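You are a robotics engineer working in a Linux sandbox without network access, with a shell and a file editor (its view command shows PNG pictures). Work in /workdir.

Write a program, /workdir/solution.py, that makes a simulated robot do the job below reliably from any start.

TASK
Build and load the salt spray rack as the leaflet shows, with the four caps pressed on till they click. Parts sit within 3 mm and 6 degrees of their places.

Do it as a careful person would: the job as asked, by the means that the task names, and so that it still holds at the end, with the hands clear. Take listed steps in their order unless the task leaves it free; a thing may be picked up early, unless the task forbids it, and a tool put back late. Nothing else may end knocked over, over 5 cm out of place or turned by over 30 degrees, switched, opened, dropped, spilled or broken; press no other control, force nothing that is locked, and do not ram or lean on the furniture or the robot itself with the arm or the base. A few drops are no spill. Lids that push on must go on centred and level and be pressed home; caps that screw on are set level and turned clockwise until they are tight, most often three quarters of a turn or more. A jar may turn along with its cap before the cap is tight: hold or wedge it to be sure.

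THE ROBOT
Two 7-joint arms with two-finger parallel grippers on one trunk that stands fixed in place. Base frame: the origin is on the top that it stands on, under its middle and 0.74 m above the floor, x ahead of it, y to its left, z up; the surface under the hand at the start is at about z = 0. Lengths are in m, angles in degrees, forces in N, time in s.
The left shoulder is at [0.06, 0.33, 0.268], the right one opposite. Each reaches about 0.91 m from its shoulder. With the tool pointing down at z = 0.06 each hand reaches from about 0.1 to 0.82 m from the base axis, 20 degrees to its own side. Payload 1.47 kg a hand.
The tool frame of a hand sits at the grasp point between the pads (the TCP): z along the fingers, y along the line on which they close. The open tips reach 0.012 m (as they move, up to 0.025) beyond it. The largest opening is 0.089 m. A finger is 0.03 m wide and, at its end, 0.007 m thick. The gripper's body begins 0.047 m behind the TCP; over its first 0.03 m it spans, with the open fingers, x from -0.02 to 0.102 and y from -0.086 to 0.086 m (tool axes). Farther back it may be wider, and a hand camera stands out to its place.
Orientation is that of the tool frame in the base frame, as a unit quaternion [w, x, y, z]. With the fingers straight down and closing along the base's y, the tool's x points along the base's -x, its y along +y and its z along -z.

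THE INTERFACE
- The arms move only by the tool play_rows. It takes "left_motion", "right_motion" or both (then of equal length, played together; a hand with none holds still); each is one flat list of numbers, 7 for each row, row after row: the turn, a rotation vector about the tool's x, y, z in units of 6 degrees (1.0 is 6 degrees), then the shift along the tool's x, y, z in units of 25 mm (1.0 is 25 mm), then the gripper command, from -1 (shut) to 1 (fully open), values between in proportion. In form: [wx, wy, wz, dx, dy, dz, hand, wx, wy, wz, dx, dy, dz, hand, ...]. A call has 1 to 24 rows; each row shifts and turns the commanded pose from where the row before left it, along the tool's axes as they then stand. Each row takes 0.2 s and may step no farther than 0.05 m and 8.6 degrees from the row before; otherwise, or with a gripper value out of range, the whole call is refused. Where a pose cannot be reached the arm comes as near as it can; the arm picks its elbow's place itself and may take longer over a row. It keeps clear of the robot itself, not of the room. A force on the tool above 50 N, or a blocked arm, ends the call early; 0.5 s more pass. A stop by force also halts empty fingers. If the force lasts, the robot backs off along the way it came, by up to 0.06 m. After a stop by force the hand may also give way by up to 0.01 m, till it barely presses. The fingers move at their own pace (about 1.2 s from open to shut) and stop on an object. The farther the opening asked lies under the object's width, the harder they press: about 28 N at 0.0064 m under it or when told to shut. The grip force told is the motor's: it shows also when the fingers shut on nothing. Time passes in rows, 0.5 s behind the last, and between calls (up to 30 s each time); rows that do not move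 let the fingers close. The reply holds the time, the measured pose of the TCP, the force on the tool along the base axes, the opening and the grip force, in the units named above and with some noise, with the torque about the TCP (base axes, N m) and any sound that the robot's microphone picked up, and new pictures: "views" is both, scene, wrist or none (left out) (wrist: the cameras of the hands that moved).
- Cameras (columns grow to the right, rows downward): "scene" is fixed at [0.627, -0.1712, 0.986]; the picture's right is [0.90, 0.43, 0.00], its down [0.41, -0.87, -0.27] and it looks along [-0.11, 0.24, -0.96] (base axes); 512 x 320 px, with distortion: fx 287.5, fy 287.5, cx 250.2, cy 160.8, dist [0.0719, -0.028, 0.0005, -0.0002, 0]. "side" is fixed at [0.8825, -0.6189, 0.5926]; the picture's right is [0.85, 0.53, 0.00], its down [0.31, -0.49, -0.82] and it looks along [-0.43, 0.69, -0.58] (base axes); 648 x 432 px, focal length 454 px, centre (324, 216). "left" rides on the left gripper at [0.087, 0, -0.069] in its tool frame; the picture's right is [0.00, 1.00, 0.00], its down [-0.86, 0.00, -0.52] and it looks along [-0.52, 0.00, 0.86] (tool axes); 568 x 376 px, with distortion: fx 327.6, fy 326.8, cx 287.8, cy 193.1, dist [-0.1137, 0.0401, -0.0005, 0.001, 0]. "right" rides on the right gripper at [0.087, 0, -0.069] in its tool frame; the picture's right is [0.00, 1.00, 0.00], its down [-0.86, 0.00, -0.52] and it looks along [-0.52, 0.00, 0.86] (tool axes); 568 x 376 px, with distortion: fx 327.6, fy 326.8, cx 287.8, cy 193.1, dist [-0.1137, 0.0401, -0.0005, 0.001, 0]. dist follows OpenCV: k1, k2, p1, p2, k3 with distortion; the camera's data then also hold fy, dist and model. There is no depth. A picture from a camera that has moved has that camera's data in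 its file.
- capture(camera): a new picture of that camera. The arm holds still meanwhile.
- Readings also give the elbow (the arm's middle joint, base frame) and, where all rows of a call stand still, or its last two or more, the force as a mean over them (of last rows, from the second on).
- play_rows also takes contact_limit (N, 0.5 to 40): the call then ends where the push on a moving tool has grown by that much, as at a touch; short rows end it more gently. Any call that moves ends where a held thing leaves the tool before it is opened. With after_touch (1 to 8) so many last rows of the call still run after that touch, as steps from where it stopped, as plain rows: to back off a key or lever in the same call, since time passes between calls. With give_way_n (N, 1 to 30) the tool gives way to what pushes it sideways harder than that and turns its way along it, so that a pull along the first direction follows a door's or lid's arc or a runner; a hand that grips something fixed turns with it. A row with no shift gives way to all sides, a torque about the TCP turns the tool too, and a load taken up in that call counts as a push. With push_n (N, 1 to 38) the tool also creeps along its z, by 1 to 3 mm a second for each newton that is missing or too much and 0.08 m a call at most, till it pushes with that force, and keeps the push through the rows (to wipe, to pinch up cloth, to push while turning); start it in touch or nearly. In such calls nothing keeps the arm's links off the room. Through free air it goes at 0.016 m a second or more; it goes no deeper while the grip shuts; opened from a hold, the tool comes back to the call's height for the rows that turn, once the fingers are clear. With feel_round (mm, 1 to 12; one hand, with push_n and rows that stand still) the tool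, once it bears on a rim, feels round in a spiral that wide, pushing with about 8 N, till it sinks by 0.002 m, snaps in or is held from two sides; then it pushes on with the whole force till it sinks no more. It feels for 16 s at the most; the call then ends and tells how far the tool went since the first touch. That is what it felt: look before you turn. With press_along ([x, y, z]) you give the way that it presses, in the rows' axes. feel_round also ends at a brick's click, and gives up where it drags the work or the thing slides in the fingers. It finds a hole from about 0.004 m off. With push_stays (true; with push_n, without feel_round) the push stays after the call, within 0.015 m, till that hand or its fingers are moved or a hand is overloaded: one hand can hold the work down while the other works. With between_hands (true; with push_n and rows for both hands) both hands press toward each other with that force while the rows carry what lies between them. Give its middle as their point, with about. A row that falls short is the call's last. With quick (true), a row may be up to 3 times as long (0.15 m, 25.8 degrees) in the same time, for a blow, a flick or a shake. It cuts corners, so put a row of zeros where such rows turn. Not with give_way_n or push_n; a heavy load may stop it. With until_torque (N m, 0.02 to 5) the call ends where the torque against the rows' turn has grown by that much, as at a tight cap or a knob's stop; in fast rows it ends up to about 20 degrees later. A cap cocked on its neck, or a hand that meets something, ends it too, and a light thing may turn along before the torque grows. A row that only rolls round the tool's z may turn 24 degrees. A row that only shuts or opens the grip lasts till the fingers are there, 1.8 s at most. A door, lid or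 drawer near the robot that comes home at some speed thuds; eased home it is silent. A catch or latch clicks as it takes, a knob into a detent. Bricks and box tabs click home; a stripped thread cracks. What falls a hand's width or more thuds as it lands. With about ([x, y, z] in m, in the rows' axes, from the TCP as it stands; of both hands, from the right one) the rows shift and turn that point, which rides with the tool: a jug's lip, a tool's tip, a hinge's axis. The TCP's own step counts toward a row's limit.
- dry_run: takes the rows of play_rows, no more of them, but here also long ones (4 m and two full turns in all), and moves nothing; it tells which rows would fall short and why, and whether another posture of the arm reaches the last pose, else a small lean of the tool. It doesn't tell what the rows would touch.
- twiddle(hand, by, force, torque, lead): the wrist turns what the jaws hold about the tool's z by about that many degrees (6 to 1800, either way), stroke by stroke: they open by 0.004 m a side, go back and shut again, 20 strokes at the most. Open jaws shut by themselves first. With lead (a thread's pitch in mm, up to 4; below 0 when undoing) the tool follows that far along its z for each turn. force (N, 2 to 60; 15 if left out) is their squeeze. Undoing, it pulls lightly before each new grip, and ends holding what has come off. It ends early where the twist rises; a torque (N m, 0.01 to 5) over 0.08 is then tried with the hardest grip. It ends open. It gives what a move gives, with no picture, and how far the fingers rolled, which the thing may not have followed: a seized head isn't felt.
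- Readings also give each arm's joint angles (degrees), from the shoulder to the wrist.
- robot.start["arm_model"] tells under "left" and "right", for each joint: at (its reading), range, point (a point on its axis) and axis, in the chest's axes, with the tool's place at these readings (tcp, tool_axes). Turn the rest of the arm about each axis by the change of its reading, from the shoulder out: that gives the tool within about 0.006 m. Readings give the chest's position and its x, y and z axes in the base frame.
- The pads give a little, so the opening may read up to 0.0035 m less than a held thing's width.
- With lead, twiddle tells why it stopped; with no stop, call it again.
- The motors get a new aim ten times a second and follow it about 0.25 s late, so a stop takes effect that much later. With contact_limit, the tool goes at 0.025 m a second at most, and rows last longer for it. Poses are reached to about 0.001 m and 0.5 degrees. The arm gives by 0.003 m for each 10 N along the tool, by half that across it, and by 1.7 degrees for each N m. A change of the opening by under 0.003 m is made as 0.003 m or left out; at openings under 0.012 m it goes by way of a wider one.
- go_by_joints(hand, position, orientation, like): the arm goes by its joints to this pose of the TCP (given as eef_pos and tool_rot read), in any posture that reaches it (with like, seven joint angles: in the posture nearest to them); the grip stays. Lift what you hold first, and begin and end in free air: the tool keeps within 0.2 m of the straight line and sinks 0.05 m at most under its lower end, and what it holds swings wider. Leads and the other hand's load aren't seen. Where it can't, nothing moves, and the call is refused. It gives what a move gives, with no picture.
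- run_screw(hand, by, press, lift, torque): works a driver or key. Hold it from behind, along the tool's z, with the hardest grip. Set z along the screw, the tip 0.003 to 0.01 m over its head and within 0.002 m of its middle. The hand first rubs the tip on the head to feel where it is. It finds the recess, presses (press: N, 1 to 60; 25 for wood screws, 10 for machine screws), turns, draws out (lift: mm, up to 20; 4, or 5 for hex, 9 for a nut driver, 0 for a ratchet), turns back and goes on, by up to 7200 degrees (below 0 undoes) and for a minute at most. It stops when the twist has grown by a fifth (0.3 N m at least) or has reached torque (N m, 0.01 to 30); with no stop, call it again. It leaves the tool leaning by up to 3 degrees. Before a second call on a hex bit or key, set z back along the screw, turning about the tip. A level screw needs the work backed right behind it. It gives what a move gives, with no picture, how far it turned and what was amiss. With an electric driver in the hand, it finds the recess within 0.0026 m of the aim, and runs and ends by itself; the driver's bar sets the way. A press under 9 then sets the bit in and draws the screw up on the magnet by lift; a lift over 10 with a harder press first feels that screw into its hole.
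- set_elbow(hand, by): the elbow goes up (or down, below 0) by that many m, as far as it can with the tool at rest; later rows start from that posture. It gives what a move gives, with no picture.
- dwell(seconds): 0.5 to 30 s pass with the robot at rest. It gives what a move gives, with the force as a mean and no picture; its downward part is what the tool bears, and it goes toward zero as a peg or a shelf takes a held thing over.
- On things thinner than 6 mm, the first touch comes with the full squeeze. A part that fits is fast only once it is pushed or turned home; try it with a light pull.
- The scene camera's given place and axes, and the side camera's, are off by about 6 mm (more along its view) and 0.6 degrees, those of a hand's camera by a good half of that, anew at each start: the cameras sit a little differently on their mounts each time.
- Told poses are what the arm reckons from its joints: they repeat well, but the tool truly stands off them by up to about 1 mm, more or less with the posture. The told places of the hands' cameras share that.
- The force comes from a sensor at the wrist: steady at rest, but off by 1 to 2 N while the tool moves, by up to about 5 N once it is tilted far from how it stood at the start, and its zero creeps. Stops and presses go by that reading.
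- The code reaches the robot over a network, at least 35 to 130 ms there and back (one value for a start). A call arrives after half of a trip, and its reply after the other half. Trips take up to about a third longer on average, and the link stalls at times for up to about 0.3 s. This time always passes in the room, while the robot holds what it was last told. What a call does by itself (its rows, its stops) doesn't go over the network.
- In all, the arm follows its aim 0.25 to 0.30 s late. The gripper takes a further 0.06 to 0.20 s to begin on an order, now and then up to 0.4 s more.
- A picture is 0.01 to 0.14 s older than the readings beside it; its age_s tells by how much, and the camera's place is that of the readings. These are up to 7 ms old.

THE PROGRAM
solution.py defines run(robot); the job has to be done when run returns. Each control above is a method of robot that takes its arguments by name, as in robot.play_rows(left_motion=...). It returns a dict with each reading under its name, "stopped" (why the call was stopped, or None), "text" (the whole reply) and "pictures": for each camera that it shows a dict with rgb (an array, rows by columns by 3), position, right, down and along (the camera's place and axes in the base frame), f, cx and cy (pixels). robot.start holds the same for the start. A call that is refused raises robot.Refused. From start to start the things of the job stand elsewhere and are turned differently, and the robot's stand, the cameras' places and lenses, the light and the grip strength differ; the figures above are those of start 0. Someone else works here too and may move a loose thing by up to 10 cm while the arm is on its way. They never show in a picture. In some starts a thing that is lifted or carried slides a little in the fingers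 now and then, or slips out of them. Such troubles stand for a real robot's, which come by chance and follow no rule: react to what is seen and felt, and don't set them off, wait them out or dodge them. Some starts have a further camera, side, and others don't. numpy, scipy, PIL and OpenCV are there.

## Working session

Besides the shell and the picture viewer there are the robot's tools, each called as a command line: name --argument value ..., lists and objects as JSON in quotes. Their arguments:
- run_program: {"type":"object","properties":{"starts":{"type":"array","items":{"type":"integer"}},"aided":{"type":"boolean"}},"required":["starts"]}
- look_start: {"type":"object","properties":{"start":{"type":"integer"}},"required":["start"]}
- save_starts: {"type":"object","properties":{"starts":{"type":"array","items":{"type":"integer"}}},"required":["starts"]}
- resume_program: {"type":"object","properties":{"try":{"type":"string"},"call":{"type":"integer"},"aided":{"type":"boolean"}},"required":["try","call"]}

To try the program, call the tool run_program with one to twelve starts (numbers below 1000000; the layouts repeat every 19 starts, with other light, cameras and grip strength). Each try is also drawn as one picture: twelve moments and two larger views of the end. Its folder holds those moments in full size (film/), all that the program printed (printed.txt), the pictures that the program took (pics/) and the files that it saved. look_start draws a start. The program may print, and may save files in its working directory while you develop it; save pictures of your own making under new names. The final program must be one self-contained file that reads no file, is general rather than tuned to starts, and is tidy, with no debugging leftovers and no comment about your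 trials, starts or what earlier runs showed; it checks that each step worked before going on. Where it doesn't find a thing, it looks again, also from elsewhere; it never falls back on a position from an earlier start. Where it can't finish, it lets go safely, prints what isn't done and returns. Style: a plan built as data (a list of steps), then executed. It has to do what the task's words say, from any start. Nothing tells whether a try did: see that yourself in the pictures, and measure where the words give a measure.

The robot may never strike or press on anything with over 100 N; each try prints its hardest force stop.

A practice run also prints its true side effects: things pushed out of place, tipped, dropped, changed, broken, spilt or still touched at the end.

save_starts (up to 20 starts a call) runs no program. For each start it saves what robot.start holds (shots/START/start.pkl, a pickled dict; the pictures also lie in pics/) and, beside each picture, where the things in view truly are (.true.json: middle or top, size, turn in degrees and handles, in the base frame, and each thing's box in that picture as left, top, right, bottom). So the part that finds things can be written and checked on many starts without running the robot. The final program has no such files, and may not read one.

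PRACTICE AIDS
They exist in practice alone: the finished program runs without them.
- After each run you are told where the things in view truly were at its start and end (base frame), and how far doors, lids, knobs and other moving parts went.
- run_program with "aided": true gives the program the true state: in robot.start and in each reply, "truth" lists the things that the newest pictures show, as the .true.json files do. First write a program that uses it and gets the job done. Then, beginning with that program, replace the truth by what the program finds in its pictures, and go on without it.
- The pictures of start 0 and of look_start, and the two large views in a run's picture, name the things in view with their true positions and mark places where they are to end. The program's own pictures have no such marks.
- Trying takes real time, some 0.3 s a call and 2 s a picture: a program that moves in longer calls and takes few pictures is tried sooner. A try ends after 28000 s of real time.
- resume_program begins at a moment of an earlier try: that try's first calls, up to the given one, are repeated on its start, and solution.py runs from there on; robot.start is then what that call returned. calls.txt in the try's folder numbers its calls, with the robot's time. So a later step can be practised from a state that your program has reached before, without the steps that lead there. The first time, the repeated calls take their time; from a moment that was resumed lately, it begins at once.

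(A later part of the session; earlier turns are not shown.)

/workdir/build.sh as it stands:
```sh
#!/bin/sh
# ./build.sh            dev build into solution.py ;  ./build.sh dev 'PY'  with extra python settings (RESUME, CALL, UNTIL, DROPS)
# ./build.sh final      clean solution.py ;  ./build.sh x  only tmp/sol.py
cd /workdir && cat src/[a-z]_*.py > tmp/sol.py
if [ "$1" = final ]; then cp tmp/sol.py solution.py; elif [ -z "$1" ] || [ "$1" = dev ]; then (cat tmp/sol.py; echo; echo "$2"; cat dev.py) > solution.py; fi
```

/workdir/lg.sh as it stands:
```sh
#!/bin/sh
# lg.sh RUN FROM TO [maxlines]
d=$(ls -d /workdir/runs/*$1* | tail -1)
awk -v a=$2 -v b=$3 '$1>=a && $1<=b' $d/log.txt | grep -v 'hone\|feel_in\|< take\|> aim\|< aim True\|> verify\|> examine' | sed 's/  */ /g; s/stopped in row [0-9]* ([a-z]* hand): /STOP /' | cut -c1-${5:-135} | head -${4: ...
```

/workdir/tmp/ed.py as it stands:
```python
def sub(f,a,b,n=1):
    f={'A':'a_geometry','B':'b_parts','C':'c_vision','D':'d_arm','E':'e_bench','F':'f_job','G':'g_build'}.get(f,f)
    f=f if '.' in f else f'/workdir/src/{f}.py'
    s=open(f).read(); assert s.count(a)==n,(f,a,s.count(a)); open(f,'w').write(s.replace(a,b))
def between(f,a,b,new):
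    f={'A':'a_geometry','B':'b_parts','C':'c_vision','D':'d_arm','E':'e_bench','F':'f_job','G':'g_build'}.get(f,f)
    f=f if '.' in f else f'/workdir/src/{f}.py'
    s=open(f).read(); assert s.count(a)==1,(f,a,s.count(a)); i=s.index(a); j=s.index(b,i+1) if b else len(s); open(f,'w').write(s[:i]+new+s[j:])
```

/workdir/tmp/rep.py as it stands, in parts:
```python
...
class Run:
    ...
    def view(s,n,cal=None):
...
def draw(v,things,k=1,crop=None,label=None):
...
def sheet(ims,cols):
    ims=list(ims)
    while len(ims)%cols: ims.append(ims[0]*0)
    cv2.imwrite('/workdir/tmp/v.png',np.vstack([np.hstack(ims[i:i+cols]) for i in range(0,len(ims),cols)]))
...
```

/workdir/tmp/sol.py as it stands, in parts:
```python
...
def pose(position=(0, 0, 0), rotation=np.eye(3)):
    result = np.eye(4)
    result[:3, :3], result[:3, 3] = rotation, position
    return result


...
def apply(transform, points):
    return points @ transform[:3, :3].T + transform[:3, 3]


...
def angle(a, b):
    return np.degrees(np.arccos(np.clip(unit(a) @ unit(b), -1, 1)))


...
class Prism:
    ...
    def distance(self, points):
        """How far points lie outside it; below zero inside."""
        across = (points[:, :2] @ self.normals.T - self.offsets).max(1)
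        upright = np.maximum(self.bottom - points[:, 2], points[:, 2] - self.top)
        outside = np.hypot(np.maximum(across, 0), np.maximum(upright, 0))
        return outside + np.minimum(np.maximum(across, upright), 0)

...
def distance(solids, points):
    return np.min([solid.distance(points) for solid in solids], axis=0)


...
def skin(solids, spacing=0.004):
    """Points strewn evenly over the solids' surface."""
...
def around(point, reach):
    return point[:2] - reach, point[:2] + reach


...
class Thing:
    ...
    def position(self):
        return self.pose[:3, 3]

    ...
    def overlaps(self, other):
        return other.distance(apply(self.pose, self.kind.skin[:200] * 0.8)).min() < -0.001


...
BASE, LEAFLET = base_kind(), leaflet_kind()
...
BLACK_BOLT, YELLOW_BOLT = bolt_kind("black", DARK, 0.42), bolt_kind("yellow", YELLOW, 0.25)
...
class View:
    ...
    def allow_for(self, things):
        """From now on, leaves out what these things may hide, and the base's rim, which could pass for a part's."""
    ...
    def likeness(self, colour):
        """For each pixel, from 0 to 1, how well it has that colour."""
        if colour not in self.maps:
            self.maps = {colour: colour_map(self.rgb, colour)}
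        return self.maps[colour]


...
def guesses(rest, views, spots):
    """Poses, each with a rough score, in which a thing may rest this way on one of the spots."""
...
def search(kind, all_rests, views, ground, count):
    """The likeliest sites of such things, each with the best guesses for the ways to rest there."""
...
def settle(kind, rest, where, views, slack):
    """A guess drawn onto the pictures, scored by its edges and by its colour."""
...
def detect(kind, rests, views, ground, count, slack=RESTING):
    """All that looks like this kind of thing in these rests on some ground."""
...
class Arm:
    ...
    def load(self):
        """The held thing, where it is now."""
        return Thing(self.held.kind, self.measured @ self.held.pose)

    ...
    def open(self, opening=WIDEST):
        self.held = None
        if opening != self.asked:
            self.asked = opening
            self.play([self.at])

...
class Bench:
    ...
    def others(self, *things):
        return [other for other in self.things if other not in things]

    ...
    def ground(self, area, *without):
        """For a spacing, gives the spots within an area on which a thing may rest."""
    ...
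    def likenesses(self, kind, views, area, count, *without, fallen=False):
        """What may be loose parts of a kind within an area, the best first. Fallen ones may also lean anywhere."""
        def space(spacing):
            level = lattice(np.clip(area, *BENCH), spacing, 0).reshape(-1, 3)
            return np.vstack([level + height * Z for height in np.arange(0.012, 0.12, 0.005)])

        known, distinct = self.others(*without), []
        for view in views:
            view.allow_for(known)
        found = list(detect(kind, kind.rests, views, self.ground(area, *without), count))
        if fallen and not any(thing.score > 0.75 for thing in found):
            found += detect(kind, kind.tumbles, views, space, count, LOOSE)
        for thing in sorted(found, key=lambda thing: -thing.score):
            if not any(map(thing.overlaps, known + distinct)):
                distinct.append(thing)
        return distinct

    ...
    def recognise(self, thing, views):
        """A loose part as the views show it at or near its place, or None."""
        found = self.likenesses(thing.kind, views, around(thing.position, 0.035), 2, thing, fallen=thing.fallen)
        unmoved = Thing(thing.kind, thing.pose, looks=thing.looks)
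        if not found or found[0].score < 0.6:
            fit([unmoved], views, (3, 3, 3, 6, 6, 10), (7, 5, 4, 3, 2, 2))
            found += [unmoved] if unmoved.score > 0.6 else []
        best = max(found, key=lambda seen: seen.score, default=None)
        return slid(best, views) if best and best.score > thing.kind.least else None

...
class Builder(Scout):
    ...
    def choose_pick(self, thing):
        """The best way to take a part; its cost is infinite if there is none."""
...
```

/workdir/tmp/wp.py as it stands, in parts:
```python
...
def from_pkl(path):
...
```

```bash
cd /workdir && cat src/g_build.py
```

```text
# ------------------------------------------------------------------ building

HOVER = 0.036
PRESS_IN_GRASP, PRESS_WITH_TIPS = 17, 42      # N
OPENINGS = (0.016, 0), (0.008, 0.6)           # how much wider than a part the fingers come to it, each with its cost


@dataclass
class Pick:
    """A way to take a loose part."""
    cost: float = np.inf
    arm: Arm = None
    grasp: Grasp = None
    opening: float = 0.0
    way: np.ndarray = None      # the direction from which the fingers come, and in which they leave


class Builder(Scout):
    """Takes the parts and builds them in."""

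    def __init__(self, robot):
        super().__init__(robot)
        self.blocked = []       # tool poses at which a grasp came to nothing
        self.pressed = set()    # steps whose caps have been pressed home

    @property
    def undone(self):
        return [step for step in PLAN if step not in self.bench.built or step.kind is CAP and step not in self.pressed]

    def placings(self, arm, step, held):
        """The turns of a part about its axis in which this arm can put it in."""
        seat, lift = self.bench.seat(step), shift(z=step.kind.depth + HOVER)
        turns = [turn(Z, spin) for spin in range(0, 360, step.kind.period)]
        return [spin for spin in turns if all(arm.reaches(place @ spin @ inv(held)) for place in (seat, lift @ seat))]

    def can_build(self, arm, step, grasp):
        straight = abs(grasp.lean) < 15 or step.kind is not CAP
        return grasp.role == "top" and straight and bool(self.placings(arm, step, inv(grasp.pose)))

    def tightness(self, arm, tool, opening, way, cloud):
        """The cost of bringing the open fingers to a pose; infinite if more than their tips may brush something."""
        over, rooms = self.bench.tips_over_floor(tool, opening), []
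        for back in (0 * way, 0.03 * way, 0.07 * way, 0.07 * way + 0.04 * Z):
            rooms.append(self.bench.room(arm, pose(back) @ tool, opening, cloud))
            if over < -0.004 or rooms[-1] < (0.003 if back.any() else -0.006):
                return np.inf
        return 1.5 * ramp(min(rooms), 0.012, 0) + 9 * ramp(min(rooms), 0.001, -0.006) + 7 * ramp(over, 0, -0.004)

    def approaches(self, thing, grasp, overhead):
        """The ways to a hold by which the part also comes out: from above or, with slanting fingers, from the side."""
        tool, skin = thing.pose @ grasp.pose, apply(thing.pose, thing.kind.skin[:200])
        closing, backward = tool[:3, 1], -tool[:3, 2] * (1, 1, 0)
        if distance(HAND + fingers(grasp.width + 0.004), apply(inv(tool), skin)).min() > -0.001:
            for way, cost in [(Z, 0), (unit(backward) + 0.3 * Z, 1.5)][:2 if norm(backward) > 0.35 else 1]:
                way = unit(way - closing * (way @ closing))
                gaps = [thing.distance(overhead - back * way).min() for back in (0, 0.015, 0.03, 0.05, 0.07)]
                if min(gaps) > min(gaps[0], 0) - 0.003:
                    yield way, cost

    def choose_pick(self, thing):
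        """The best way to take a part; its cost is infinite if there is none."""
        cloud, step, options, best = self.bench.cloud(thing), self.bench.next_step(thing.kind), [], Pick()
        cloud = np.vstack([cloud[norm(cloud - thing.position, axis=1) < 0.3], -Z])
        overhead = np.vstack([cloud[(thing.distance(cloud) < 0.075) & (cloud[:, 2] > 0.036)], -Z])
        tools = thing.pose @ np.array([grasp.pose for grasp in thing.kind.grasps])
        for grasp, tool, tilt in zip(thing.kind.grasps, tools, angle(tools[:, :3, 2], -Z)):
            if tilt < 62:
                cost = {"top": 0, "foot": 3, "spare": 6}[grasp.role] + grasp.cost + tilt / 25 + 2 * (tilt > 50)
                cost += 2 * sum(norm(tool[:3, 3] - bad[:3, 3]) < 0.02 and abs(tool[:3, 1] @ bad[:3, 1]) > 0.8
                                for bad in self.blocked)
                options += [(cost + norm(tool[:3, 3] - arm.shoulder) + 0.1 * (arm is not self.active), arm, grasp, tool)
                            for arm in self.arms]
        for cost, arm, grasp, tool in sorted(options, key=lambda option: option[0]):
            if cost < best.cost and arm.reaches(tool) and arm.reaches(shift(z=0.04) @ tool):
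                cost += arm.strain(tool) + 2 * (grasp.role == "top" and not self.can_build(arm, step, grasp))
                for (way, detour), (spare, narrow) in product(self.approaches(thing, grasp, overhead), OPENINGS):
                    if (total := cost + detour + narrow) < best.cost:
                        total += self.tightness(arm, tool, grasp.width + spare, way, cloud)
                        best = min(best, Pick(total, arm, grasp, grasp.width + spare, way), key=lambda pick: pick.cost)
        return best

    def see_held(self, arm, view, slack):
        """Corrects where the held part is taken to be in the hand."""
        seen = self.bench.track(Thing(arm.held.kind, view.tool @ arm.held.pose), [view], slack, frame=view.tool)
        if seen.score > 0.4:
            arm.held.pose = inv(view.tool) @ seen.pose
        return seen

    def close_on(self, arm, thing, grasp):
        """Shuts the fingers on a part. Tells whether they have it."""
        arm.shut()
        if abs(arm.opening - grasp.width) > min(0.004, grasp.width * 0.6):
            return False
        off = difference(arm.measured, thing.pose @ grasp.pose)
        arm.held = Thing(thing.kind, nudged(np.eye(4), off * (1, 0, 1, 0, 1, 0)) @ inv(grasp.pose))
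        arm.grasp = grasp
        arm.rested = np.eye(4) if grasp.role == "top" else pose(rotation=thing.pose[:3, :3])
        return True

    def take(self, thing):
        """Picks a loose part up and gives the arm that has it."""
        pick = self.choose_pick(thing)
        arm, grasp, way = pick.arm, pick.grasp, pick.way
        if not arm:
            raise DeadEnd(f"there is no room to take the {thing.kind.name}")
        tool, from_above = thing.pose @ grasp.pose, way[2] > 0.6
        back = pose(way * (thing.top + 0.022 + finger_reach(pick.opening) - tool[2, 3] if from_above else 0.07))
        arm.asked = pick.opening
        if not self.travel(arm, back @ tool):
            self.blocked.append(tool)
            raise Trouble(f"there is no way to the {thing.kind.name}")
        view = arm.look()
        seen = self.bench.track(thing, [view], LEVEL)
        if view.sees(apply(thing.pose, thing.kind.skin)).mean() > 0.3:
            if seen.score < 0.35 or norm(seen.position - thing.position) > 0.004:
                raise Trouble(f"the {thing.kind.name} has moved")
            thing.pose = seen.pose
        tool = thing.pose @ grasp.pose
        arm.hone(back @ tool)
        arm.move(tool, contact_limit=4)
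        arrived = (arm.measured - tool)[:3, 3] @ way < 0.0025
        if arrived and thing.kind is COUPON and grasp.role != "top":
            arm.move(shift(z=-0.003) @ tool)        # tips that don't bear on the support ride up on so flat a thing
        if not (arrived and self.close_on(arm, thing, grasp)):
            arm.open(pick.opening)
            arm.move(back @ tool)
            self.blocked.append(tool)
            raise Trouble(f"the fingers did not get hold of the {thing.kind.name}")
        self.bench.loose.remove(thing)
        arm.move((pose(0.018 * way) if from_above else back) @ arm.at, 0.01)
        return arm

    def let_go(self, arm):
        """Opens the fingers just enough and draws them off upward. Gives the part as it was left."""
        thing = arm.load
        arm.open(arm.grasp.width + 0.011)
        arm.move(shift(z=max(thing.top + 0.045 + finger_reach(arm.asked) - arm.at[2, 3], 0.02)) @ arm.at, 0.02)
        return thing

    def set_down(self, arm):
        """Puts the held part on a bare place of the board, where it can be taken up again well."""
        bench, kind = self.bench, arm.held.kind
        resting, cloud, options = shift(z=-Thing(kind, arm.rested).foot) @ arm.rested, bench.cloud(), []
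        for spot, yaw in product(bench.free_spots(self.arms)[::2], range(0, 360, 45)):
            thing = Thing(kind, pose(spot) @ turn(Z, yaw) @ resting)
            tool = thing.pose @ inv(arm.held.pose)
            if arm.reaches(tool) and bench.room(arm, tool, arm.grasp.width + 0.016, cloud, arm.held) > 0.01:
                options.append((self.choose_pick(thing).cost + arm.strain(tool), tool))
            if len(options) == 16:
                break
        for _, tool in sorted(options, key=lambda option: option[0]):
            if self.travel(arm, shift(z=0.015) @ tool):
                arm.move(shift(z=-0.008) @ tool, 0.0025, contact_limit=3)
                return bench.loose.append(self.let_go(arm))
        raise Trouble("there is no bare place on the board")

    def second_holds(self, giver, step):
        """The holds on a held part's top that leave room for the giving hand, each with its cost."""
        taker, kind = self.partner(giver), giver.held.kind
        holds, leaning = ([grasp for grasp in kind.grasps if grasp.role == "top" and abs(grasp.lean) == lean]
                          for lean in (0, 12))
        if kind is not CAP and not any(self.can_build(taker, step, grasp) for grasp in holds):
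            holds = [grasp for grasp in leaning if self.can_build(taker, step, grasp)] or holds
        tips = FINGER_SKIN + (giver.opening - 0.022) / 2 * Y * np.sign(FINGER_SKIN)
        hand = apply(inv(giver.held.pose), np.vstack([HAND_SKIN, tips]))
        for grasp in holds:
            solids = HAND + fingers(grasp.width) + fingers(grasp.width + 0.012)
            gap = distance(solids, apply(inv(grasp.pose), hand)).min()
            if gap > 0:
                yield grasp, grasp.cost + ramp(gap, 0.008, 0) + 1.5 * ramp(gap, 0.002, 0)

    def meetings(self, giver, step):
        """Poses in which a part can change hands, as (giver's pose, taker's grasp), the best first."""
        taker, holds = self.partner(giver), list(self.second_holds(giver, step))
        cloud, room = self.bench.cloud(), self.bench.room
        for spot, height in product(self.bench.free_spots(self.arms)[::8][:3], (0.17, 0.21, 0.26)):
            options = []
            for tilt, twist in product((45, 65, 90), range(-135, 136, 15)):
                tool = giver.untwisted(spot + height * Z, apply(turn(X, -tilt * giver.side), -Z)) @ turn(Z, twist)
                for grasp, cost in holds:
                    other = tool @ giver.held.pose @ grasp.pose
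                    facing = other[2, 2] < 0.1 and other[1, 2] * giver.side > 0.3
                    if facing and giver.reaches(tool) and taker.reaches(other):
                        askew = abs(other[0, 2]) + abs(other[2, 2] - tool[2, 2])
                        options.append((cost + askew + giver.strain(tool) + taker.strain(other), tool, other, grasp))
            for _, tool, other, grasp in sorted(options, key=lambda option: option[0])[:12]:
                if min(room(giver, tool, 0.03, cloud, giver.held), room(taker, other, 0.04, cloud)) > 0.02:
                    yield tool, grasp

    def hand_over(self, giver, step):
        """Has the other hand take the part by its top, and gives that arm."""
        taker, back = self.partner(giver), shift(z=-0.045)
        for tool, grasp in islice(self.meetings(giver, step), 6):
            taker.asked = grasp.width + 0.012
            if self.travel(giver, tool) and self.travel(taker, giver.load.pose @ grasp.pose @ back, alone=False):
                break
        else:
            raise Trouble("the hands find no place to meet")
        self.see_held(giver, giver.look(), (0.7, 0.5, 2, 0.3, 3, 0.3))
        view, thing = taker.look(), giver.load
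        view.allow_for([Thing(Kind("fingers", ANY, fingers(giver.opening)[:4]), giver.measured)])
        seen = Thing(thing.kind, thing.pose)
        fit([seen], [view], (2, 2, 0.7, 1, 1, 1), (7, 5, 4, 3, 2, 2), view.tool)
        thing = seen if seen.score > 0.5 else thing
        taker.hone(thing.pose @ grasp.pose @ shift(z=-0.03))
        if not taker.move(thing.pose @ grasp.pose, contact_limit=3):
            taker.move(taker.at @ shift(z=-0.001))
        if not self.close_on(taker, thing, grasp):
            taker.open(grasp.width + 0.012)
            taker.move(taker.at @ back)
            raise Trouble(f"the {taker.name} hand did not get hold of the {thing.kind.name}")
        giver.open(giver.grasp.width + 0.014)
        giver.move(giver.at @ shift(z=-0.07), 0.02)
        self.park(giver)
        return taker

    def aim(self, arm, step):
        """Looks at the part in the hand and at what is to take it. Tells whether that was found."""
        bench, view = self.bench, arm.look()
        held = self.see_held(arm, view, (0.3, 0.5, 3, 0.3, 2, 0.3))
        seat = bench.seat(step)
        socket = Thing(step.kind.socket, seat)
        view.allow_for(bench.things + [held])
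        fit([socket], [view], (3, 3, 0.2, 0.1, 0.1, 0.5), (10, 8, 6, 4, 3, 2, 2))
        if socket.score > 0.5:
            bench.carry_rack(socket.pose @ inv(seat))
        return socket.score > 0.5

    def press(self, arm, most):
        """Pushes down in steps, keeping the yielding arm over the spot, till there is a click or that much force."""
        spot, idle, clicks = arm.measured, arm.read("ft_force")[2], arm.clicks
        while arm.clicks == clicks and arm.at[2, 3] > spot[2, 3] - 0.05:
            missing, now = most - abs(arm.read("ft_force")[2] - idle), arm.measured
            nudge = (spot - now)[:3, 3] * (1, 1, 0) - Z * np.clip(missing * 0.0005, 0.001, 0.003)
            upright = spot[:3, :3] @ now[:3, :3].T @ arm.at[:3, :3]
            if missing < 1.5 or not arm.move(pose(arm.at[:3, 3] + nudge, upright)):
                break
        arm.move(shift(z=0.001) @ arm.measured, 0.01)

    def hover(self, arm, step):
        """Brings the held part over its place, or a rail beside it so as to see the posts. Gives the part's turn."""
        seat, cloud = self.bench.seat(step), self.bench.cloud()

        def cost(spin):
            tool = seat @ shift(z=0.006) @ spin @ inv(arm.held.pose)
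            facing = unit((seat[:3, 3] - self.bench.base.position) * (1, 1, 0)) @ tool[:3, 0]
            room = self.bench.room(arm, tool, arm.grasp.width + 0.011, cloud)
            return arm.strain(tool) + 3 * ramp(room, 0.012, -0.004) - 0.3 * facing

        for spin in sorted(self.placings(arm, step, arm.held.pose), key=cost)[:4]:
            tool = seat @ shift(z=step.kind.depth + HOVER) @ spin @ inv(arm.held.pose)
            if self.travel(arm, shift(x=0.06) @ tool @ shift(x=0.05) if step.kind is RAIL else tool):
                return spin
        raise Trouble("there is no way to the place")

    def lower(self, arm, step):
        """Lowers the held part till it bears on something. Tells whether it is in its socket then."""
        kind, level = step.kind, self.bench.seat(step)[2, 3]
        beyond = shift(z=level - arm.load.position[2] - 0.006) @ arm.at
        arm.move(beyond, 0.0025, contact_limit=3 if kind is COUPON else 6)
        if kind is CAP:
            self.press(arm, PRESS_IN_GRASP)
        return arm.load.position[2] - level < kind.depth - 0.006

    def feel_in(self, arm, step, spin, offset):
        """Tries the held part in its socket, and feels round for that if need be. Tells whether it went in."""
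        def tool(lift):
            return self.bench.seat(step) @ shift(*offset, step.kind.depth + lift) @ spin @ inv(arm.held.pose)

        if norm((arm.at - tool(0))[:2, 3]) > 0.01:
            arm.move(tool(HOVER), 0.03)
        if arm.move(tool(0.005), contact_limit=6):
            arm.hone(tool(0.005))
            if self.lower(arm, step):
                return True
            if not step.kind.tries:
                arm.feel_round()
                if self.lower(arm, step):
                    return True
        arm.move(shift(z=0.008) @ arm.at)
        return False

    def insert(self, arm, step):
        """Feels the held part into its place, with a fresh look after each round of tries. Tells whether it went in."""
        offsets = step.kind.tries or [(0, 0)]
        for count in (1, 7, len(offsets)):
            spin = self.hover(arm, step)
            if not self.aim(arm, step):
                self.find_rack()
                spin = self.hover(arm, step)
                self.aim(arm, step)
            if any(self.feel_in(arm, step, spin, offset) for offset in offsets[:count]):
                return True
        return False

    def over_cap(self, step):
        """Brings a hand over a cap on its post. Gives the arm and its pose for shut fingers to touch the cap."""
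        cloud, top = self.bench.cloud(), self.bench.seat(step)[:3, 3] + (0.0085 + finger_reach(0)) * Z
        tools = [pose(top) @ turn(Z, yaw) @ POINTING_DOWN for yaw in range(0, 360, 15)]
        options = [(arm.strain(tool) + norm(arm.at - tool) / 4 + (arm is not self.active), arm, tool)
                   for arm, tool in product(self.arms, tools) if arm.reaches(tool)]
        for _, arm, tool in sorted(options, key=lambda option: option[0]):
            if self.bench.room(arm, shift(z=0.016) @ tool, 0, cloud) > 0.01 and self.travel(arm, shift(z=0.036) @ tool):
                return arm, tool
        raise Trouble("there is no way to press the cap")

    def press_home(self, step):
        """Presses a cap that sits on its post with the tips of the shut fingers, twice if it doesn't click at once."""
        arm, tool = self.over_cap(step)
        arm.open(0)
        clicks = arm.clicks
        for _ in range(2):
            if arm.clicks == clicks:
                arm.hone(shift(z=0.016) @ tool)
                arm.move(shift(z=-0.006) @ tool, 0.0025, contact_limit=5)
                self.press(arm, PRESS_WITH_TIPS)
        self.pressed.add(step)
        arm.move(shift(z=0.045) @ tool)
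        arm.open(0.035)
        self.verify(step, [arm.look()])

    def sight(self, step, views):
        """The part of a step as the views show it in or over its seat, and how far it is from having sunk in."""
        kind, seat, tries = step.kind, self.bench.seat(step), []
        for view in views:
            view.allow_for(self.bench.others(self.bench.built.get(step)))
        foot = shift(z=kind.vertices[:, 2].min())
        lifts = np.arange(0, kind.depth + 0.003, 0.005) if len(views) > 1 else (0,)
        for lift, lean in product(lifts, (0, -3.5, 3.5) if kind is COUPON else (0,)):
            tries.append(Thing(kind, shift(z=lift) @ seat @ foot @ turn(Y, lean) @ inv(foot)))
            fit(tries[-1:], views, (1.5, 1.5, 2, 1, 1, 3) if len(views) > 1 else (1.5, 1.5, 0.5, 0.5, 0.5, 3))
        seen = max(tries, key=lambda thing: thing.score - 10 * abs(thing.position[2] - seat[2, 3]))
        off = seen.position - seat[:3, 3]
        high = abs(off[2]) * (0.6 if kind is COUPON else 1)
        return seen, max(high, norm(off[:2]) * 0.6, angle(seen.axis, Z) * 0.0005)

    def verify(self, step, views):
        """Books a step as done if its part is seen in its seat, from close by if these views leave a doubt."""
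        bench = self.bench
        for doubts in range(3):
            seen, off = self.sight(step, views)
            if doubts == 2 or seen.score > 0.55 and off < (0.0025 if len(views) > 1 else 0.0015):
                break
            if doubts:
                self.find_rack()
            views = self.look_around(bench.seat(step)[:3, 3], 0.20, 2 + doubts, bench.built.get(step))
        bench.built.pop(step, None)
        if seen.score < 0.35 or off > 0.003:
            self.pressed.discard(step)
        if seen.score > 0.35 and (off < 0.003 or step.kind is CAP and angle(seen.axis, Z) < 8):
            bench.built[step] = Thing(step.kind, bench.seat(step))
        elif seen.score > 0.5:
            bench.loose.append(replace(seen, fallen=True))
        else:
            self.hunt(step.kind, seen.position)

    def inspect(self):
        """Checks that all that was built in is still in place."""
        views = self.find_rack()
        railed = [step.place[0] for step in self.bench.built if step.kind is RAIL]
        for step in list(self.bench.built):
            if step.kind is not POST or step.place[0] not in railed:
                self.verify(step, views)

    def attempt(self, step):
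        """Brings a part nearer to its place, or into it."""
        bench = self.bench
        if step in bench.built:
            return self.press_home(step)
        parts = bench.in_the_way(step) or [thing for thing in bench.loose if thing.kind is step.kind]
        if not parts:
            return self.verify(step, [])
        thing = min(parts, key=lambda part: self.choose_pick(part).cost - part.score / 2 - 8 * bench.by_the_rack(part))
        self.examine(thing)
        arm = self.take(thing)
        if thing.kind is not step.kind:
            return self.set_down(arm)
        if arm.grasp.role == "foot":
            arm = self.hand_over(arm, step)
            if step.kind is CAP:
                return self.set_down(arm)
        if not self.can_build(arm, step, arm.grasp):
            return self.set_down(arm)
        clicks = arm.clicks
        if not self.insert(arm, step):
            self.set_down(arm)
            self.inspect()
            return self.verify(step, [])
        self.let_go(arm)
        if arm.clicks > clicks:
            self.pressed.add(step)
        return self.verify(step, [] if step.kind is COUPON else [arm.look()])

    def mend(self, trouble):
        """Brings the hands and what is known back into order after something went wrong."""
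        if isinstance(trouble, Lost):
            self.bench.loose.remove(trouble.thing)
            self.hunt(trouble.thing.kind, trouble.thing.position)
        for arm in self.arms:
            if arm.held and isinstance(trouble, Dropped):
                kind, spot = arm.held.kind, arm.load.position
                arm.open(max(arm.grasp.width + 0.011, 0.03))
                step = self.bench.next_step(kind)
                if norm((spot - self.bench.seat(step)[:3, 3])[:2]) < 0.01:
                    self.verify(step, [])
                self.hunt(kind, spot)
                if self.bench.built:
                    self.inspect()
            elif arm.held:
                self.set_down(arm)

    def advance(self):
        """Works on the first step that is not done. Tells whether all are, and a last look agrees."""
        if sum(arm.heard.pop("pop", 0) for arm in self.arms):       # some cap has come loose
            self.pressed.clear()
            self.inspect()
        if self.undone:
            self.attempt(self.undone[0])
            return False
        self.inspect()
        return not self.undone

    def persist(self, action, tries):
        """Repeats an action, mending what goes wrong, till it returns True. If it gets no farther, gives the reason."""
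        trouble, reason, spent = None, "it would not go into place", Counter()
        while spent[len(self.undone)] < tries:
            spent[len(self.undone)] += 1
            try:
                pending, trouble = trouble, None
                if pending:
                    self.mend(pending)
                if action():
                    return None
            except (Trouble, self.arms[0].robot.Refused) as error:
                trouble = reason = error
                spent[len(self.undone)] += 3 * isinstance(error, DeadEnd)
        return reason


def run(robot):
    builder, offsets = Builder(robot), iter((0, 0.02, -0.03))
    reason = builder.persist(lambda: builder.survey(next(offsets)) or True, 3) or builder.persist(builder.advance, 12)
    builder.persist(lambda: builder.mend(None) or True, 2)
    for arm in builder.arms:
        builder.park(arm)
    undone = "; ".join(step.text for step in builder.undone)
    print(f"Not done ({reason}): {undone}" if undone else "The rack is built and loaded.")
```

```bash
cd /workdir && cat tmp/rep.py | head -80; cat tmp/wp.py; ./lg.sh 027_start198 700 800 70 170
```

```text
"""Replay of a run's pictures: R=Run('runs/008_start57'); v=R.view(67)"""
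import sys; sys.path.insert(0,'/workdir/tmp')
from geo import *
import os,re
import sol as S
np.set_printoptions(precision=1,suppress=True,linewidth=200)
KINDS={k.name:k for k in (S.BASE,S.LEAFLET,S.COUPON,S.POST,S.RAIL,S.CAP,S.BLACK_BOLT,S.YELLOW_BOLT)}
class Run:
    def __init__(s,d):
        if not os.path.isdir(d): d=sorted(glob.glob(f'/workdir/runs/*{d}*'))[-1]
        s.d=d; s.start=int(re.search(r'start(\d+)',d).group(1))
        st=sorted(glob.glob(d+'/state_*.json'),key=lambda f:int(re.findall(r'\d+',f)[-1]))
        pics=sorted([f for f in glob.glob(d+'/pics/*.png') if not os.path.basename(f).startswith('000') and ('left' in f or 'right' in f)],key=lambda f:int(os.path.basename(f).split('_')[0]))
        pics=pics[len(pics)-len(st):]
        s.files={int(re.findall(r'\d+',a)[-1]):(a,b) for a,b in zip(st,pics)}
    def state(s,n): return json.load(open(s.files[n][0]))
    def view(s,n,cal=None):
        m=s.state(n); p=load(s.files[n][1]); c=S.Camera()
        if cal is not None:
            hand='left' if 'left' in s.files[n][1] else 'right'
            m2=s.state([k for k in s.files if hand in s.files[k][1]][-1]); m['error'],m['gains']=m2['error'],m2['gains']
        c.error=np.array(m['error']); c.gains=np.float32(m['gains'])
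        v=S.View(p,c,np.array(m['mount']),m['opening']); v.n=n; v.m=m; v.hand='left' if 'left' in s.files[n][1] else 'right'
        v.things=[S.Thing(KINDS[k],np.array(P)) for k,P in m['things']]
        v.held=m['held'] and S.Thing(KINDS[m['held'][0]],v.tool@np.array(m['held'][1]))
        return v
def draw(v,things,k=1,crop=None,label=None):
    im=np.clip(v.rgb,0,255).astype('u1')[:,:,::-1].copy()
    im=cv2.resize(im,None,fx=k,fy=k,interpolation=cv2.INTER_CUBIC)
    for t in things:
        P,n,o,c=S.find_edges(t,v,2)
        for q,oo,cc in zip(v.project(P),o,c):
            cv2.circle(im,tuple(np.int32((q+.5)*k)),0,(0,255,0) if cc>.5 and abs(oo)<1.2 else (0,0,255),1)
    if crop is not None:
        c,w,h=crop; q=np.int32(v.project(np.array(c,float))*k)
        im=cv2.copyMakeBorder(im,h,h,w,w,0); q=np.int32(np.clip(q,0,(568*k,376*k))); im=im[q[1]+h//2:q[1]+h//2+h,q[0]+w//2:q[0]+w//2+w].copy()
    cv2.putText(im,label or str(v.n),(3,14),0,.5,(0,0,255),1)
    return im
def sheet(ims,cols):
    ims=list(ims)
    while len(ims)%cols: ims.append(ims[0]*0)
    cv2.imwrite('/workdir/tmp/v.png',np.vstack([np.hstack(ims[i:i+cols]) for i in range(0,len(ims),cols)]))
if __name__=='__main__':
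    R=Run(sys.argv[1]); cols=int(sys.argv[2]); k=float(sys.argv[3]); out=[]
    for n in sys.argv[4:]:
        v=R.view(int(n)); out.append(draw(v,[t for t in v.things if t.kind is not S.LEAFLET]+([v.held] if v.held else []),k))
    sheet(out,cols)
"""builder from a saved state"""
from rep import *
def from_pkl(path):
    d=pickle.load(open(path,'rb')); st=pickle.load(open('/workdir/shots/0/start.pkl','rb'))
    class Rob: start=st
    b=S.Builder(Rob); B=b.bench; T=lambda t:S.Thing(KINDS[t[0]],t[1],t[2],S.COUPON.rests[0].looks if t[3] else None,t[4:]==(True,))
    B.base,B.leaflet,B.loose,B.clutter=T(d['base']),T(d['leaflet']),[T(t) for t in d['loose']],d['clutter']
    B.built={S.PLAN[i]:S.Thing(S.PLAN[i].kind,B.seat(S.PLAN[i])) for i in d['built']}
    B.mat=S.Thing(S.MAT,d['mat'][1]); B.at_first=d['at_first']
    for a,s in zip(b.arms,d['arms']): a.camera.error,a.camera.gains,a.mount,a.shoulder,a.asked=s
    return b
 703 set_elbow left
 704 < examine black bolt[327.9 314.7 30.3] t0 s0.82
 704 > take black bolt[327.9 314.7 30.3] t0 s0.82
 704 choose_pick 0.3 left top/0 c0.0 w24 open40 way[-0. -0. 1.]
 709 track black bolt [v709] d[-1.1 0.3 -0.4] r[ 0.1 0.1 -0.7] s0.81
 714 . l [326.5 314.3 72.3] F [-0.7, 0.9, -0.4] w 0.0403 
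 716 close_on True left top/0 w24.1 F27.6 off[-0.3 -0.5 0.1] tw37
 717 > insert left black bolt into the near rail
 719 . l [345.4 203.6 203. ] F [-0.6, 0.7, -0.9] w 0.0 thud STOP the held thing left 
 719 !! insert the black bolt left the fingers
 719 > mend the black bolt left the fingers
 720 > hunt black bolt [345.1 204. 160.3]
 730 track yellow bolt [v723, v726, v730] d[-0.3 1.3 1. ] r[ -0.1 -0. -14.8] s0.47
 730 track yellow bolt [v723, v726, v730] d[-0.2 0.2 -0.7] r[-0.1 -0. 0.6] s0.76
 730 likenesses [v723, v726, v730] [black bolt[324.1 225.6 10.1] t114 s0.43, black bolt[343. 61.7 93. ] t25 s0.21] TRUTH [324. 228. 10.] t85
 742 !! examine the black bolt is not where it was
 751 !! examine the black bolt is not where it was
 761 likenesses [v754, v757, v761] [black bolt[324. 225.9 10.2] t114 s0.64, black bolt[557.6 370.4 119.2] t124 s0.28, black bolt[519.9 120.4 45. ] t139 s0.20] TRUTH [324.
 770 !! examine the black bolt is not where it was
 776 set_elbow left
 780 !! examine the black bolt is not where it was
```

```bash
cd /workdir && cat > tmp/t50.py <<'E'
from rep import *
R=Run('027_start198')
print([n for n in R.files if 720<n<790])
ns=[n for n in R.files if 720<n<772]
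T=S.Thing(S.BLACK_BOLT,S.pose((.324,.228,.010)))
sheet([draw(R.view(n),[],1,crop=((.324,.228,.010),300,220)) for n in ns][:16],4)
E
cd tmp && OMP_NUM_THREADS=1 python t50.py
```

```text
[723, 726, 730, 734, 738, 742, 745, 748, 751, 754, 757, 761, 764, 767, 770, 773, 777, 780, 786, 789]
```

View /workdir/tmp/v.png

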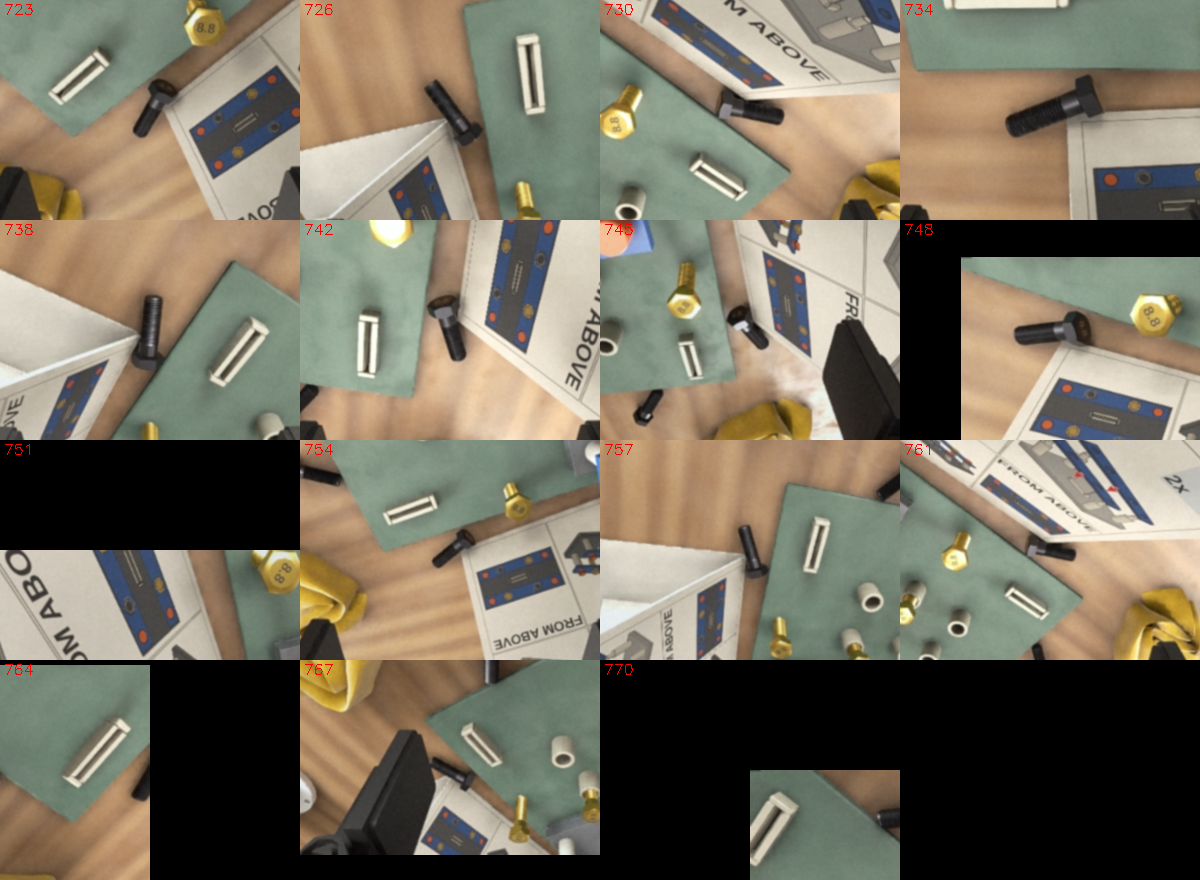

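```bash
cd /workdir && ./build.sh x; ls runs/027_start198/*.pkl; cat > tmp/t51.py <<'E'
from wp import *
R=Run('027_start198')
b=from_pkl(sorted(glob.glob('/workdir/runs/027_start198/b_06*.pkl'))[-1]); B=b.bench
B.loose=[t for t in B.loose if not (t.kind is S.BLACK_BOLT and abs(t.position[1]-.3147)<.01)]
vs=[R.view(n) for n in (734,738,742)]
print(B.leaflet.position*1e3, S.apply(B.leaflet.pose,S.LEAFLET.vertices)*1e3)
f=B.likenesses(S.BLACK_BOLT,vs,S.around(np.array((.324,.2256,.01)),.035),2,fallen=True)
for t in f: print(t.position*1e3,S.angle(t.axis,S.Z),t.score)
ims=[]
for v in vs:
    ims.append(draw(v,f[:1],2,crop=((.324,.228,.010),400,300)))
for v in vs:
    m=v.likeness('black'); v.rgb=np.dstack([m*255,m*255,(v.cover>0.01)*200.]); ims.append(draw(v,[],2,crop=((.324,.228,.010),400,300)))
sheet(ims,3)
E
cd tmp && OMP_NUM_THREADS=1 python t51.py
```

```text
runs/027_start198/b_0643.pkl
runs/027_start198/b_0694.pkl
runs/027_start198/b_0953.pkl
runs/027_start198/b_1008.pkl
runs/027_start198/b_1042.pkl
runs/027_start198/b_1079.pkl
runs/027_start198/b_1301.pkl
runs/027_start198/b_1351.pkl
runs/027_start198/b_1594.pkl
runs/027_start198/b_1857.pkl
[259.7   4.8 134.8] [[ 340.5 -202.3    3.7]
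 [ 344.  -202.1    5.6]
 [ 326.1  217.5    4.6]
 [ 322.7  217.3    2.7]
 [ 193.2 -207.9  265. ]
 [ 196.6 -207.8  266.9]
 [ 178.8  211.9  265.9]
 [ 175.4  211.7  263.9]]
[322.1 227.9  21.7] 132.34048274070193 0.3799875582900702
```

View /workdir/tmp/v.png

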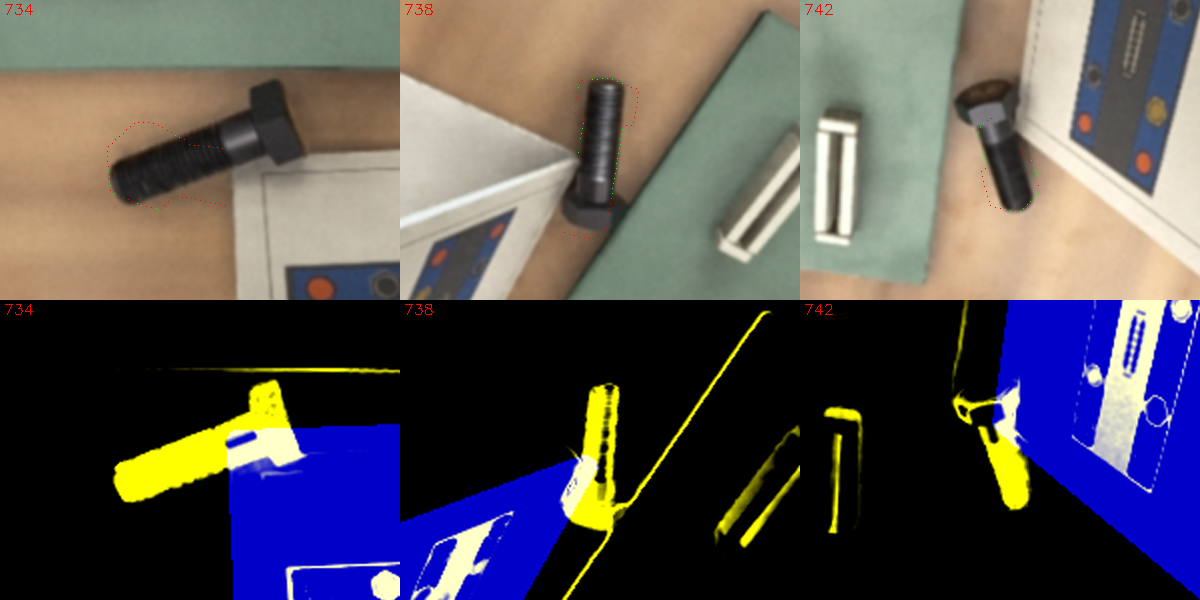

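```bash
cd /workdir && cat >> tmp/t51.py <<'E'
vs=[R.view(n) for n in (734,738,742)]
for v in vs: v.allow_for(B.things)
for t in S.detect(S.BLACK_BOLT,S.BLACK_BOLT.rests,vs,B.ground(S.around(np.array((.324,.2256,.01)),.035)),2):
    print(t.position*1e3,S.angle(t.axis,S.Z),t.score,[(o.kind.name,o.distance(S.apply(t.pose,t.kind.skin[:200]*.8)).min()) for o in B.things if t.overlaps(o)])
E
cd tmp && OMP_NUM_THREADS=1 python t51.py | tail -3; grep -i -m3 leaflet ../runs/026_start198/log.txt; ls ../shots/8; python - <<'E'
import json,glob
for f in glob.glob('/workdir/shots/8/pics/*scene.true.json'):
    for t in json.load(open(f))['things'] if isinstance(json.load(open(f)),dict) else json.load(open(f)):
        if 'eafl' in t['name'] or 'stand' in t['name']: print(t)
E
```

```text
[322.1 227.9  21.7] 132.34048274070193 0.3799875582900702
[314.2 241.8  29.7] 179.6909950389365 0.10592613470034558 []
[321.  224.3  28.9] 179.7697866471198 0.17649280660922867 [('leaflet', np.float64(-0.0017286581156870078))]
  39   find_fixture leaflet[259.6   4.4 133.4] t29 s0.52
  61   track leaflet [v26, v29, v32, v36, v39] d[0.1 0.3 1.4] r[ 0.2 -0.5 -0.2] s0.87
pics
start.pkl
```

```bash
cd /workdir && cat >> tmp/t51.py <<'E'
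print('---')
g=B.ground(S.around(np.array((.324,.2256,.01)),.035))
for i,r in enumerate(S.BLACK_BOLT.rests):
    gs=sorted(S.guesses(r,vs,g(r.grid)),key=lambda x:-x[0])
    for s,w in gs[:3]:
        t=S.settle(S.BLACK_BOLT,r,w,vs,S.RESTING)
        print(i,round(s,2),w[:3,3]*1e3,np.round(w[:3,2],2),'->',t.position*1e3,round(t.score,2),[(o.kind.name,o.distance(S.apply(t.pose,t.kind.skin[:200]*.8)).min()) for o in B.things if t.overlaps(o)])
for ways in S.search(S.BLACK_BOLT,S.BLACK_BOLT.rests,vs,g,4): print([(S.BLACK_BOLT.rests.index(r),w[:3,3]*1e3) for r,w in ways])
E
cd tmp && OMP_NUM_THREADS=1 python t51.py | sed -n '/---/,$p'
```

```text
---
0 0.2 [325.  220.6  30. ] [0. 0. 1.] -> [325.5 220.4  29.9] 0.12 [('leaflet', np.float64(-0.001114268236435484))]
0 0.19 [325.  220.6  30. ] [0. 0. 1.] -> [325.8 220.4  29.8] 0.17 [('leaflet', np.float64(-0.001913575036247504))]
0 0.19 [325.  223.6  30. ] [0. 0. 1.] -> [325.9 223.1  29.8] 0.14 []
1 0.28 [316.  241.6  30. ] [-0. -0. -1.] -> [314.2 241.8  29.7] 0.11 []
1 0.27 [316.  241.6  30. ] [-0. -0. -1.] -> [315.2 241.6  30. ] 0.13 []
1 0.26 [319.  232.6  30. ] [-0. -0. -1.] -> [317.1 233.1  29.8] 0.16 []
2 0.25 [322.  220.6  10.2] [-0.2  1.   0.1] -> [323.1 223.6   9.2] 0.26 [('leaflet', np.float64(-0.0019517658193402548))]
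2 0.25 [322.  223.6  10.2] [-0.2  1.   0.1] -> [323.1 223.9   9.3] 0.25 [('leaflet', np.float64(-0.0019831633267127762))]
2 0.24 [322.  223.6  10.2] [ 0.4 -0.9  0.1] -> [323.9 226.7  10.5] 0.82 [('leaflet', np.float64(-0.0015585903593273703))]
[(1, array([316. , 241.6,  30. ]))]
[(1, array([322. , 223.6,  30. ])), (0, array([325. , 220.6,  30. ]))]
[(2, array([322. , 220.6,  10.2])), (2, array([322. , 223.6,  10.2])), (2, array([310. , 244.6,  10.2]))]
[(1, array([334. , 202.6,  30. ])), (0, array([325. , 208.6,  30. ]))]
```

```bash
cd /workdir && cp -r src tmp/src_027 && cat > tmp/e1.py <<'E'
from ed import *
sub('E','''        known, distinct = self.others(*without), []
        for view in views:
            view.allow_for(known)
''','''        solid, distinct = self.others(self.leaflet, *without), []
        for view in views:
            view.allow_for(self.others(*without))
''')
sub('E','known + distinct','solid + distinct')
sub('E','''        found = self.likenesses(thing.kind, views, around(thing.position, 0.035), 2, thing, fallen=thing.fallen)
''','''        area, count = around(thing.position, 0.035), 4 if thing.fallen else 2
        found = self.likenesses(thing.kind, views, area, count, thing, fallen=thing.fallen)
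''')
E
cd tmp && python e1.py && cd .. && ./build.sh x && cd tmp && sed -i 's/.035),2,fallen=True/.035),4,fallen=True/' t51.py && OMP_NUM_THREADS=1 python t51.py | sed -n '9,12p'; cat >> t51.py <<'E'
print('===')
t=f[0]; B.loose.append(t); t.fallen=True
p=b.choose_pick(t); print(p.cost,p.arm and p.arm.name,p.grasp and (p.grasp.role,p.grasp.lean,p.grasp.width),p.opening,p.way)
E
OMP_NUM_THREADS=1 python t51.py | tail -1; cat t34.py | head -40
```

```text
[323.9 226.7  10.5] 84.79289686995655 0.8186206902607832
[314.2 241.8  29.7] 179.6909950389365 0.10592613470034558 []
[321.  224.3  28.9] 179.7697866471198 0.17649280660922867 [('leaflet', np.float64(-0.0017286581156870078))]
---
7.890087476217783 left ('spare', 0, 0.06) 0.076 [-0.   0.1  1. ]
from wp import *
import time
def test(kind,run,pk,groups,truth,reach=0.14):
    R=Run(run); b=from_pkl(R.d+'/'+pk); B=b.bench
    for ns in groups:
        vs=[R.view(n) for n in ns]
        B.loose=[t for t in B.loose if t.score>0.45 and np.linalg.norm(t.position*1e3-truth)>15]
        t0=time.time()
        f=B.likenesses(kind,vs,S.around(np.array(truth)/1e3,reach),4,fallen=True)
        print(run,ns[:3],len(ns),f'{time.time()-t0:.0f}s',[f"{np.round(t.position*1e3)} t{S.angle(t.axis,S.Z):.0f} s{t.score:.2f}" for t in f[:3]],'truth',truth)
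def groups(run,lo,hi):
    ns=[n for n in sorted(Run(run).files) if lo<n<=hi]; return [g for g in (ns[:3],ns[3:6]) if g]
if __name__=='__main__':
    test(S.POST,'021_start155','b_0241.pkl',groups('021_start155',167,227),(352,-120,82))
    test(S.POST,'021_start164','b_0677.pkl',groups('021_start164',656,677),(415,-123,41))
    test(S.POST,'021_start152','b_0375.pkl',groups('021_start152',337,362),(486,-140,21))
    test(S.COUPON,'019_start142','b_0143.pkl',groups('019_start142',86,143),(398,94,20))
    test(S.COUPON,'019_start139','b_0095.pkl',groups('019_start139',85,111),(421,269,21))
    test(S.BLACK_BOLT,'019_start151','b_0646.pkl',groups('019_start151',613,637),(320,167,18))
    test(S.RAIL,'019_start133',sorted(glob.glob('../runs/019_start133/b_04*'))[0].split('/')[-1],groups('019_start133',367,400),(461,67,39))
```

```bash
cd /workdir && ./lg.sh 027_start198 1290 1400 30 170; cat > tmp/t52.py <<'E'
from wp import *
R=Run('027_start198')
ns=[n for n in R.files if 1335<n<=1351][-3:]
b=from_pkl(R.d+'/b_1351.pkl'); T=[t for t in b.bench.loose if t.kind is S.BLACK_BOLT]
print([(t.position*1e3,t.score) for t in T],ns)
t=min(T,key=lambda t:abs(t.position[0]-.546))
sheet([draw(R.view(n),[t],2,crop=(t.position,400,300)) for n in ns],3)
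E
cd tmp && OMP_NUM_THREADS=1 python t52.py
```

```text
1293 set_elbow left
1301 likenesses [v1290, v1294, v1298, v1301] [black bolt[390.6 7.3 44.2] t85 s0.03] TRUTH [324. 228. 10.] t85
1301 !! hunt a black bolt is nowhere to be seen
1301 > mend a black bolt is nowhere to be seen
1301 > attempt black bolt into the far rail
1301 sight black bolt into the far rail [] black bolt[484.1 -4.5 84. ] t0 s0.00 off [-0. 0. 0.]
1308 sight black bolt into the far rail [v1304, v1308] black bolt[483.1 -5.3 91.5] t0 s0.14 off [-0.9 -0.8 7.5]
1308 > find_rack
1316 set_elbow right
1321 track rail [v1313, v1317, v1321] d[ 0.6 -0. 0.7] r[ 0.1 -0. -0. ] s0.96
1321 carry_rack base[439.9 -49.7 22. ] t0 s0.44 by [0.6 0.1 0.7] yaw 0.29
1321 < find_rack [v1313, v1317, v1321] 
1330 sight black bolt into the far rail [v1324, v1327, v1330] black bolt[484.7 -3. 84.3] t0 s0.12 off [-0. 1.5 0.3]
1330 > hunt black bolt [484.7 -3. 84.3]
1340 likenesses [v1334, v1337, v1340] [black bolt[547.6 135.1 12.7] t165 s0.33, black bolt[ 505.4 -136.5 49.1] t82 s0.15, black bolt[388.3 2.9 44.1] t85 s0.14] TRUTH [324
1351 < examine black bolt[545.7 170.4 53.8] t130 s0.64
1351 > attempt black bolt into the far rail
1361 !! examine the black bolt is not where it was
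1361 > mend the black bolt is not where it was
1361 > hunt black bolt [545.7 170.4 53.8]
1371 likenesses [v1364, v1367, v1371] [black bolt[539.7 125.1 11.9] t153 s0.28, black bolt[550. 199.7 35.5] t171 s0.26, black bolt[468.3 194. 41.5] t170 s0.16] TRUTH [324
1386 !! examine the black bolt is not where it was
1396 !! examine the black bolt is not where it was
[(array([545.7, 170.4,  53.8]), np.float64(0.6366256693358062))] [1340, 1346, 1351]
```

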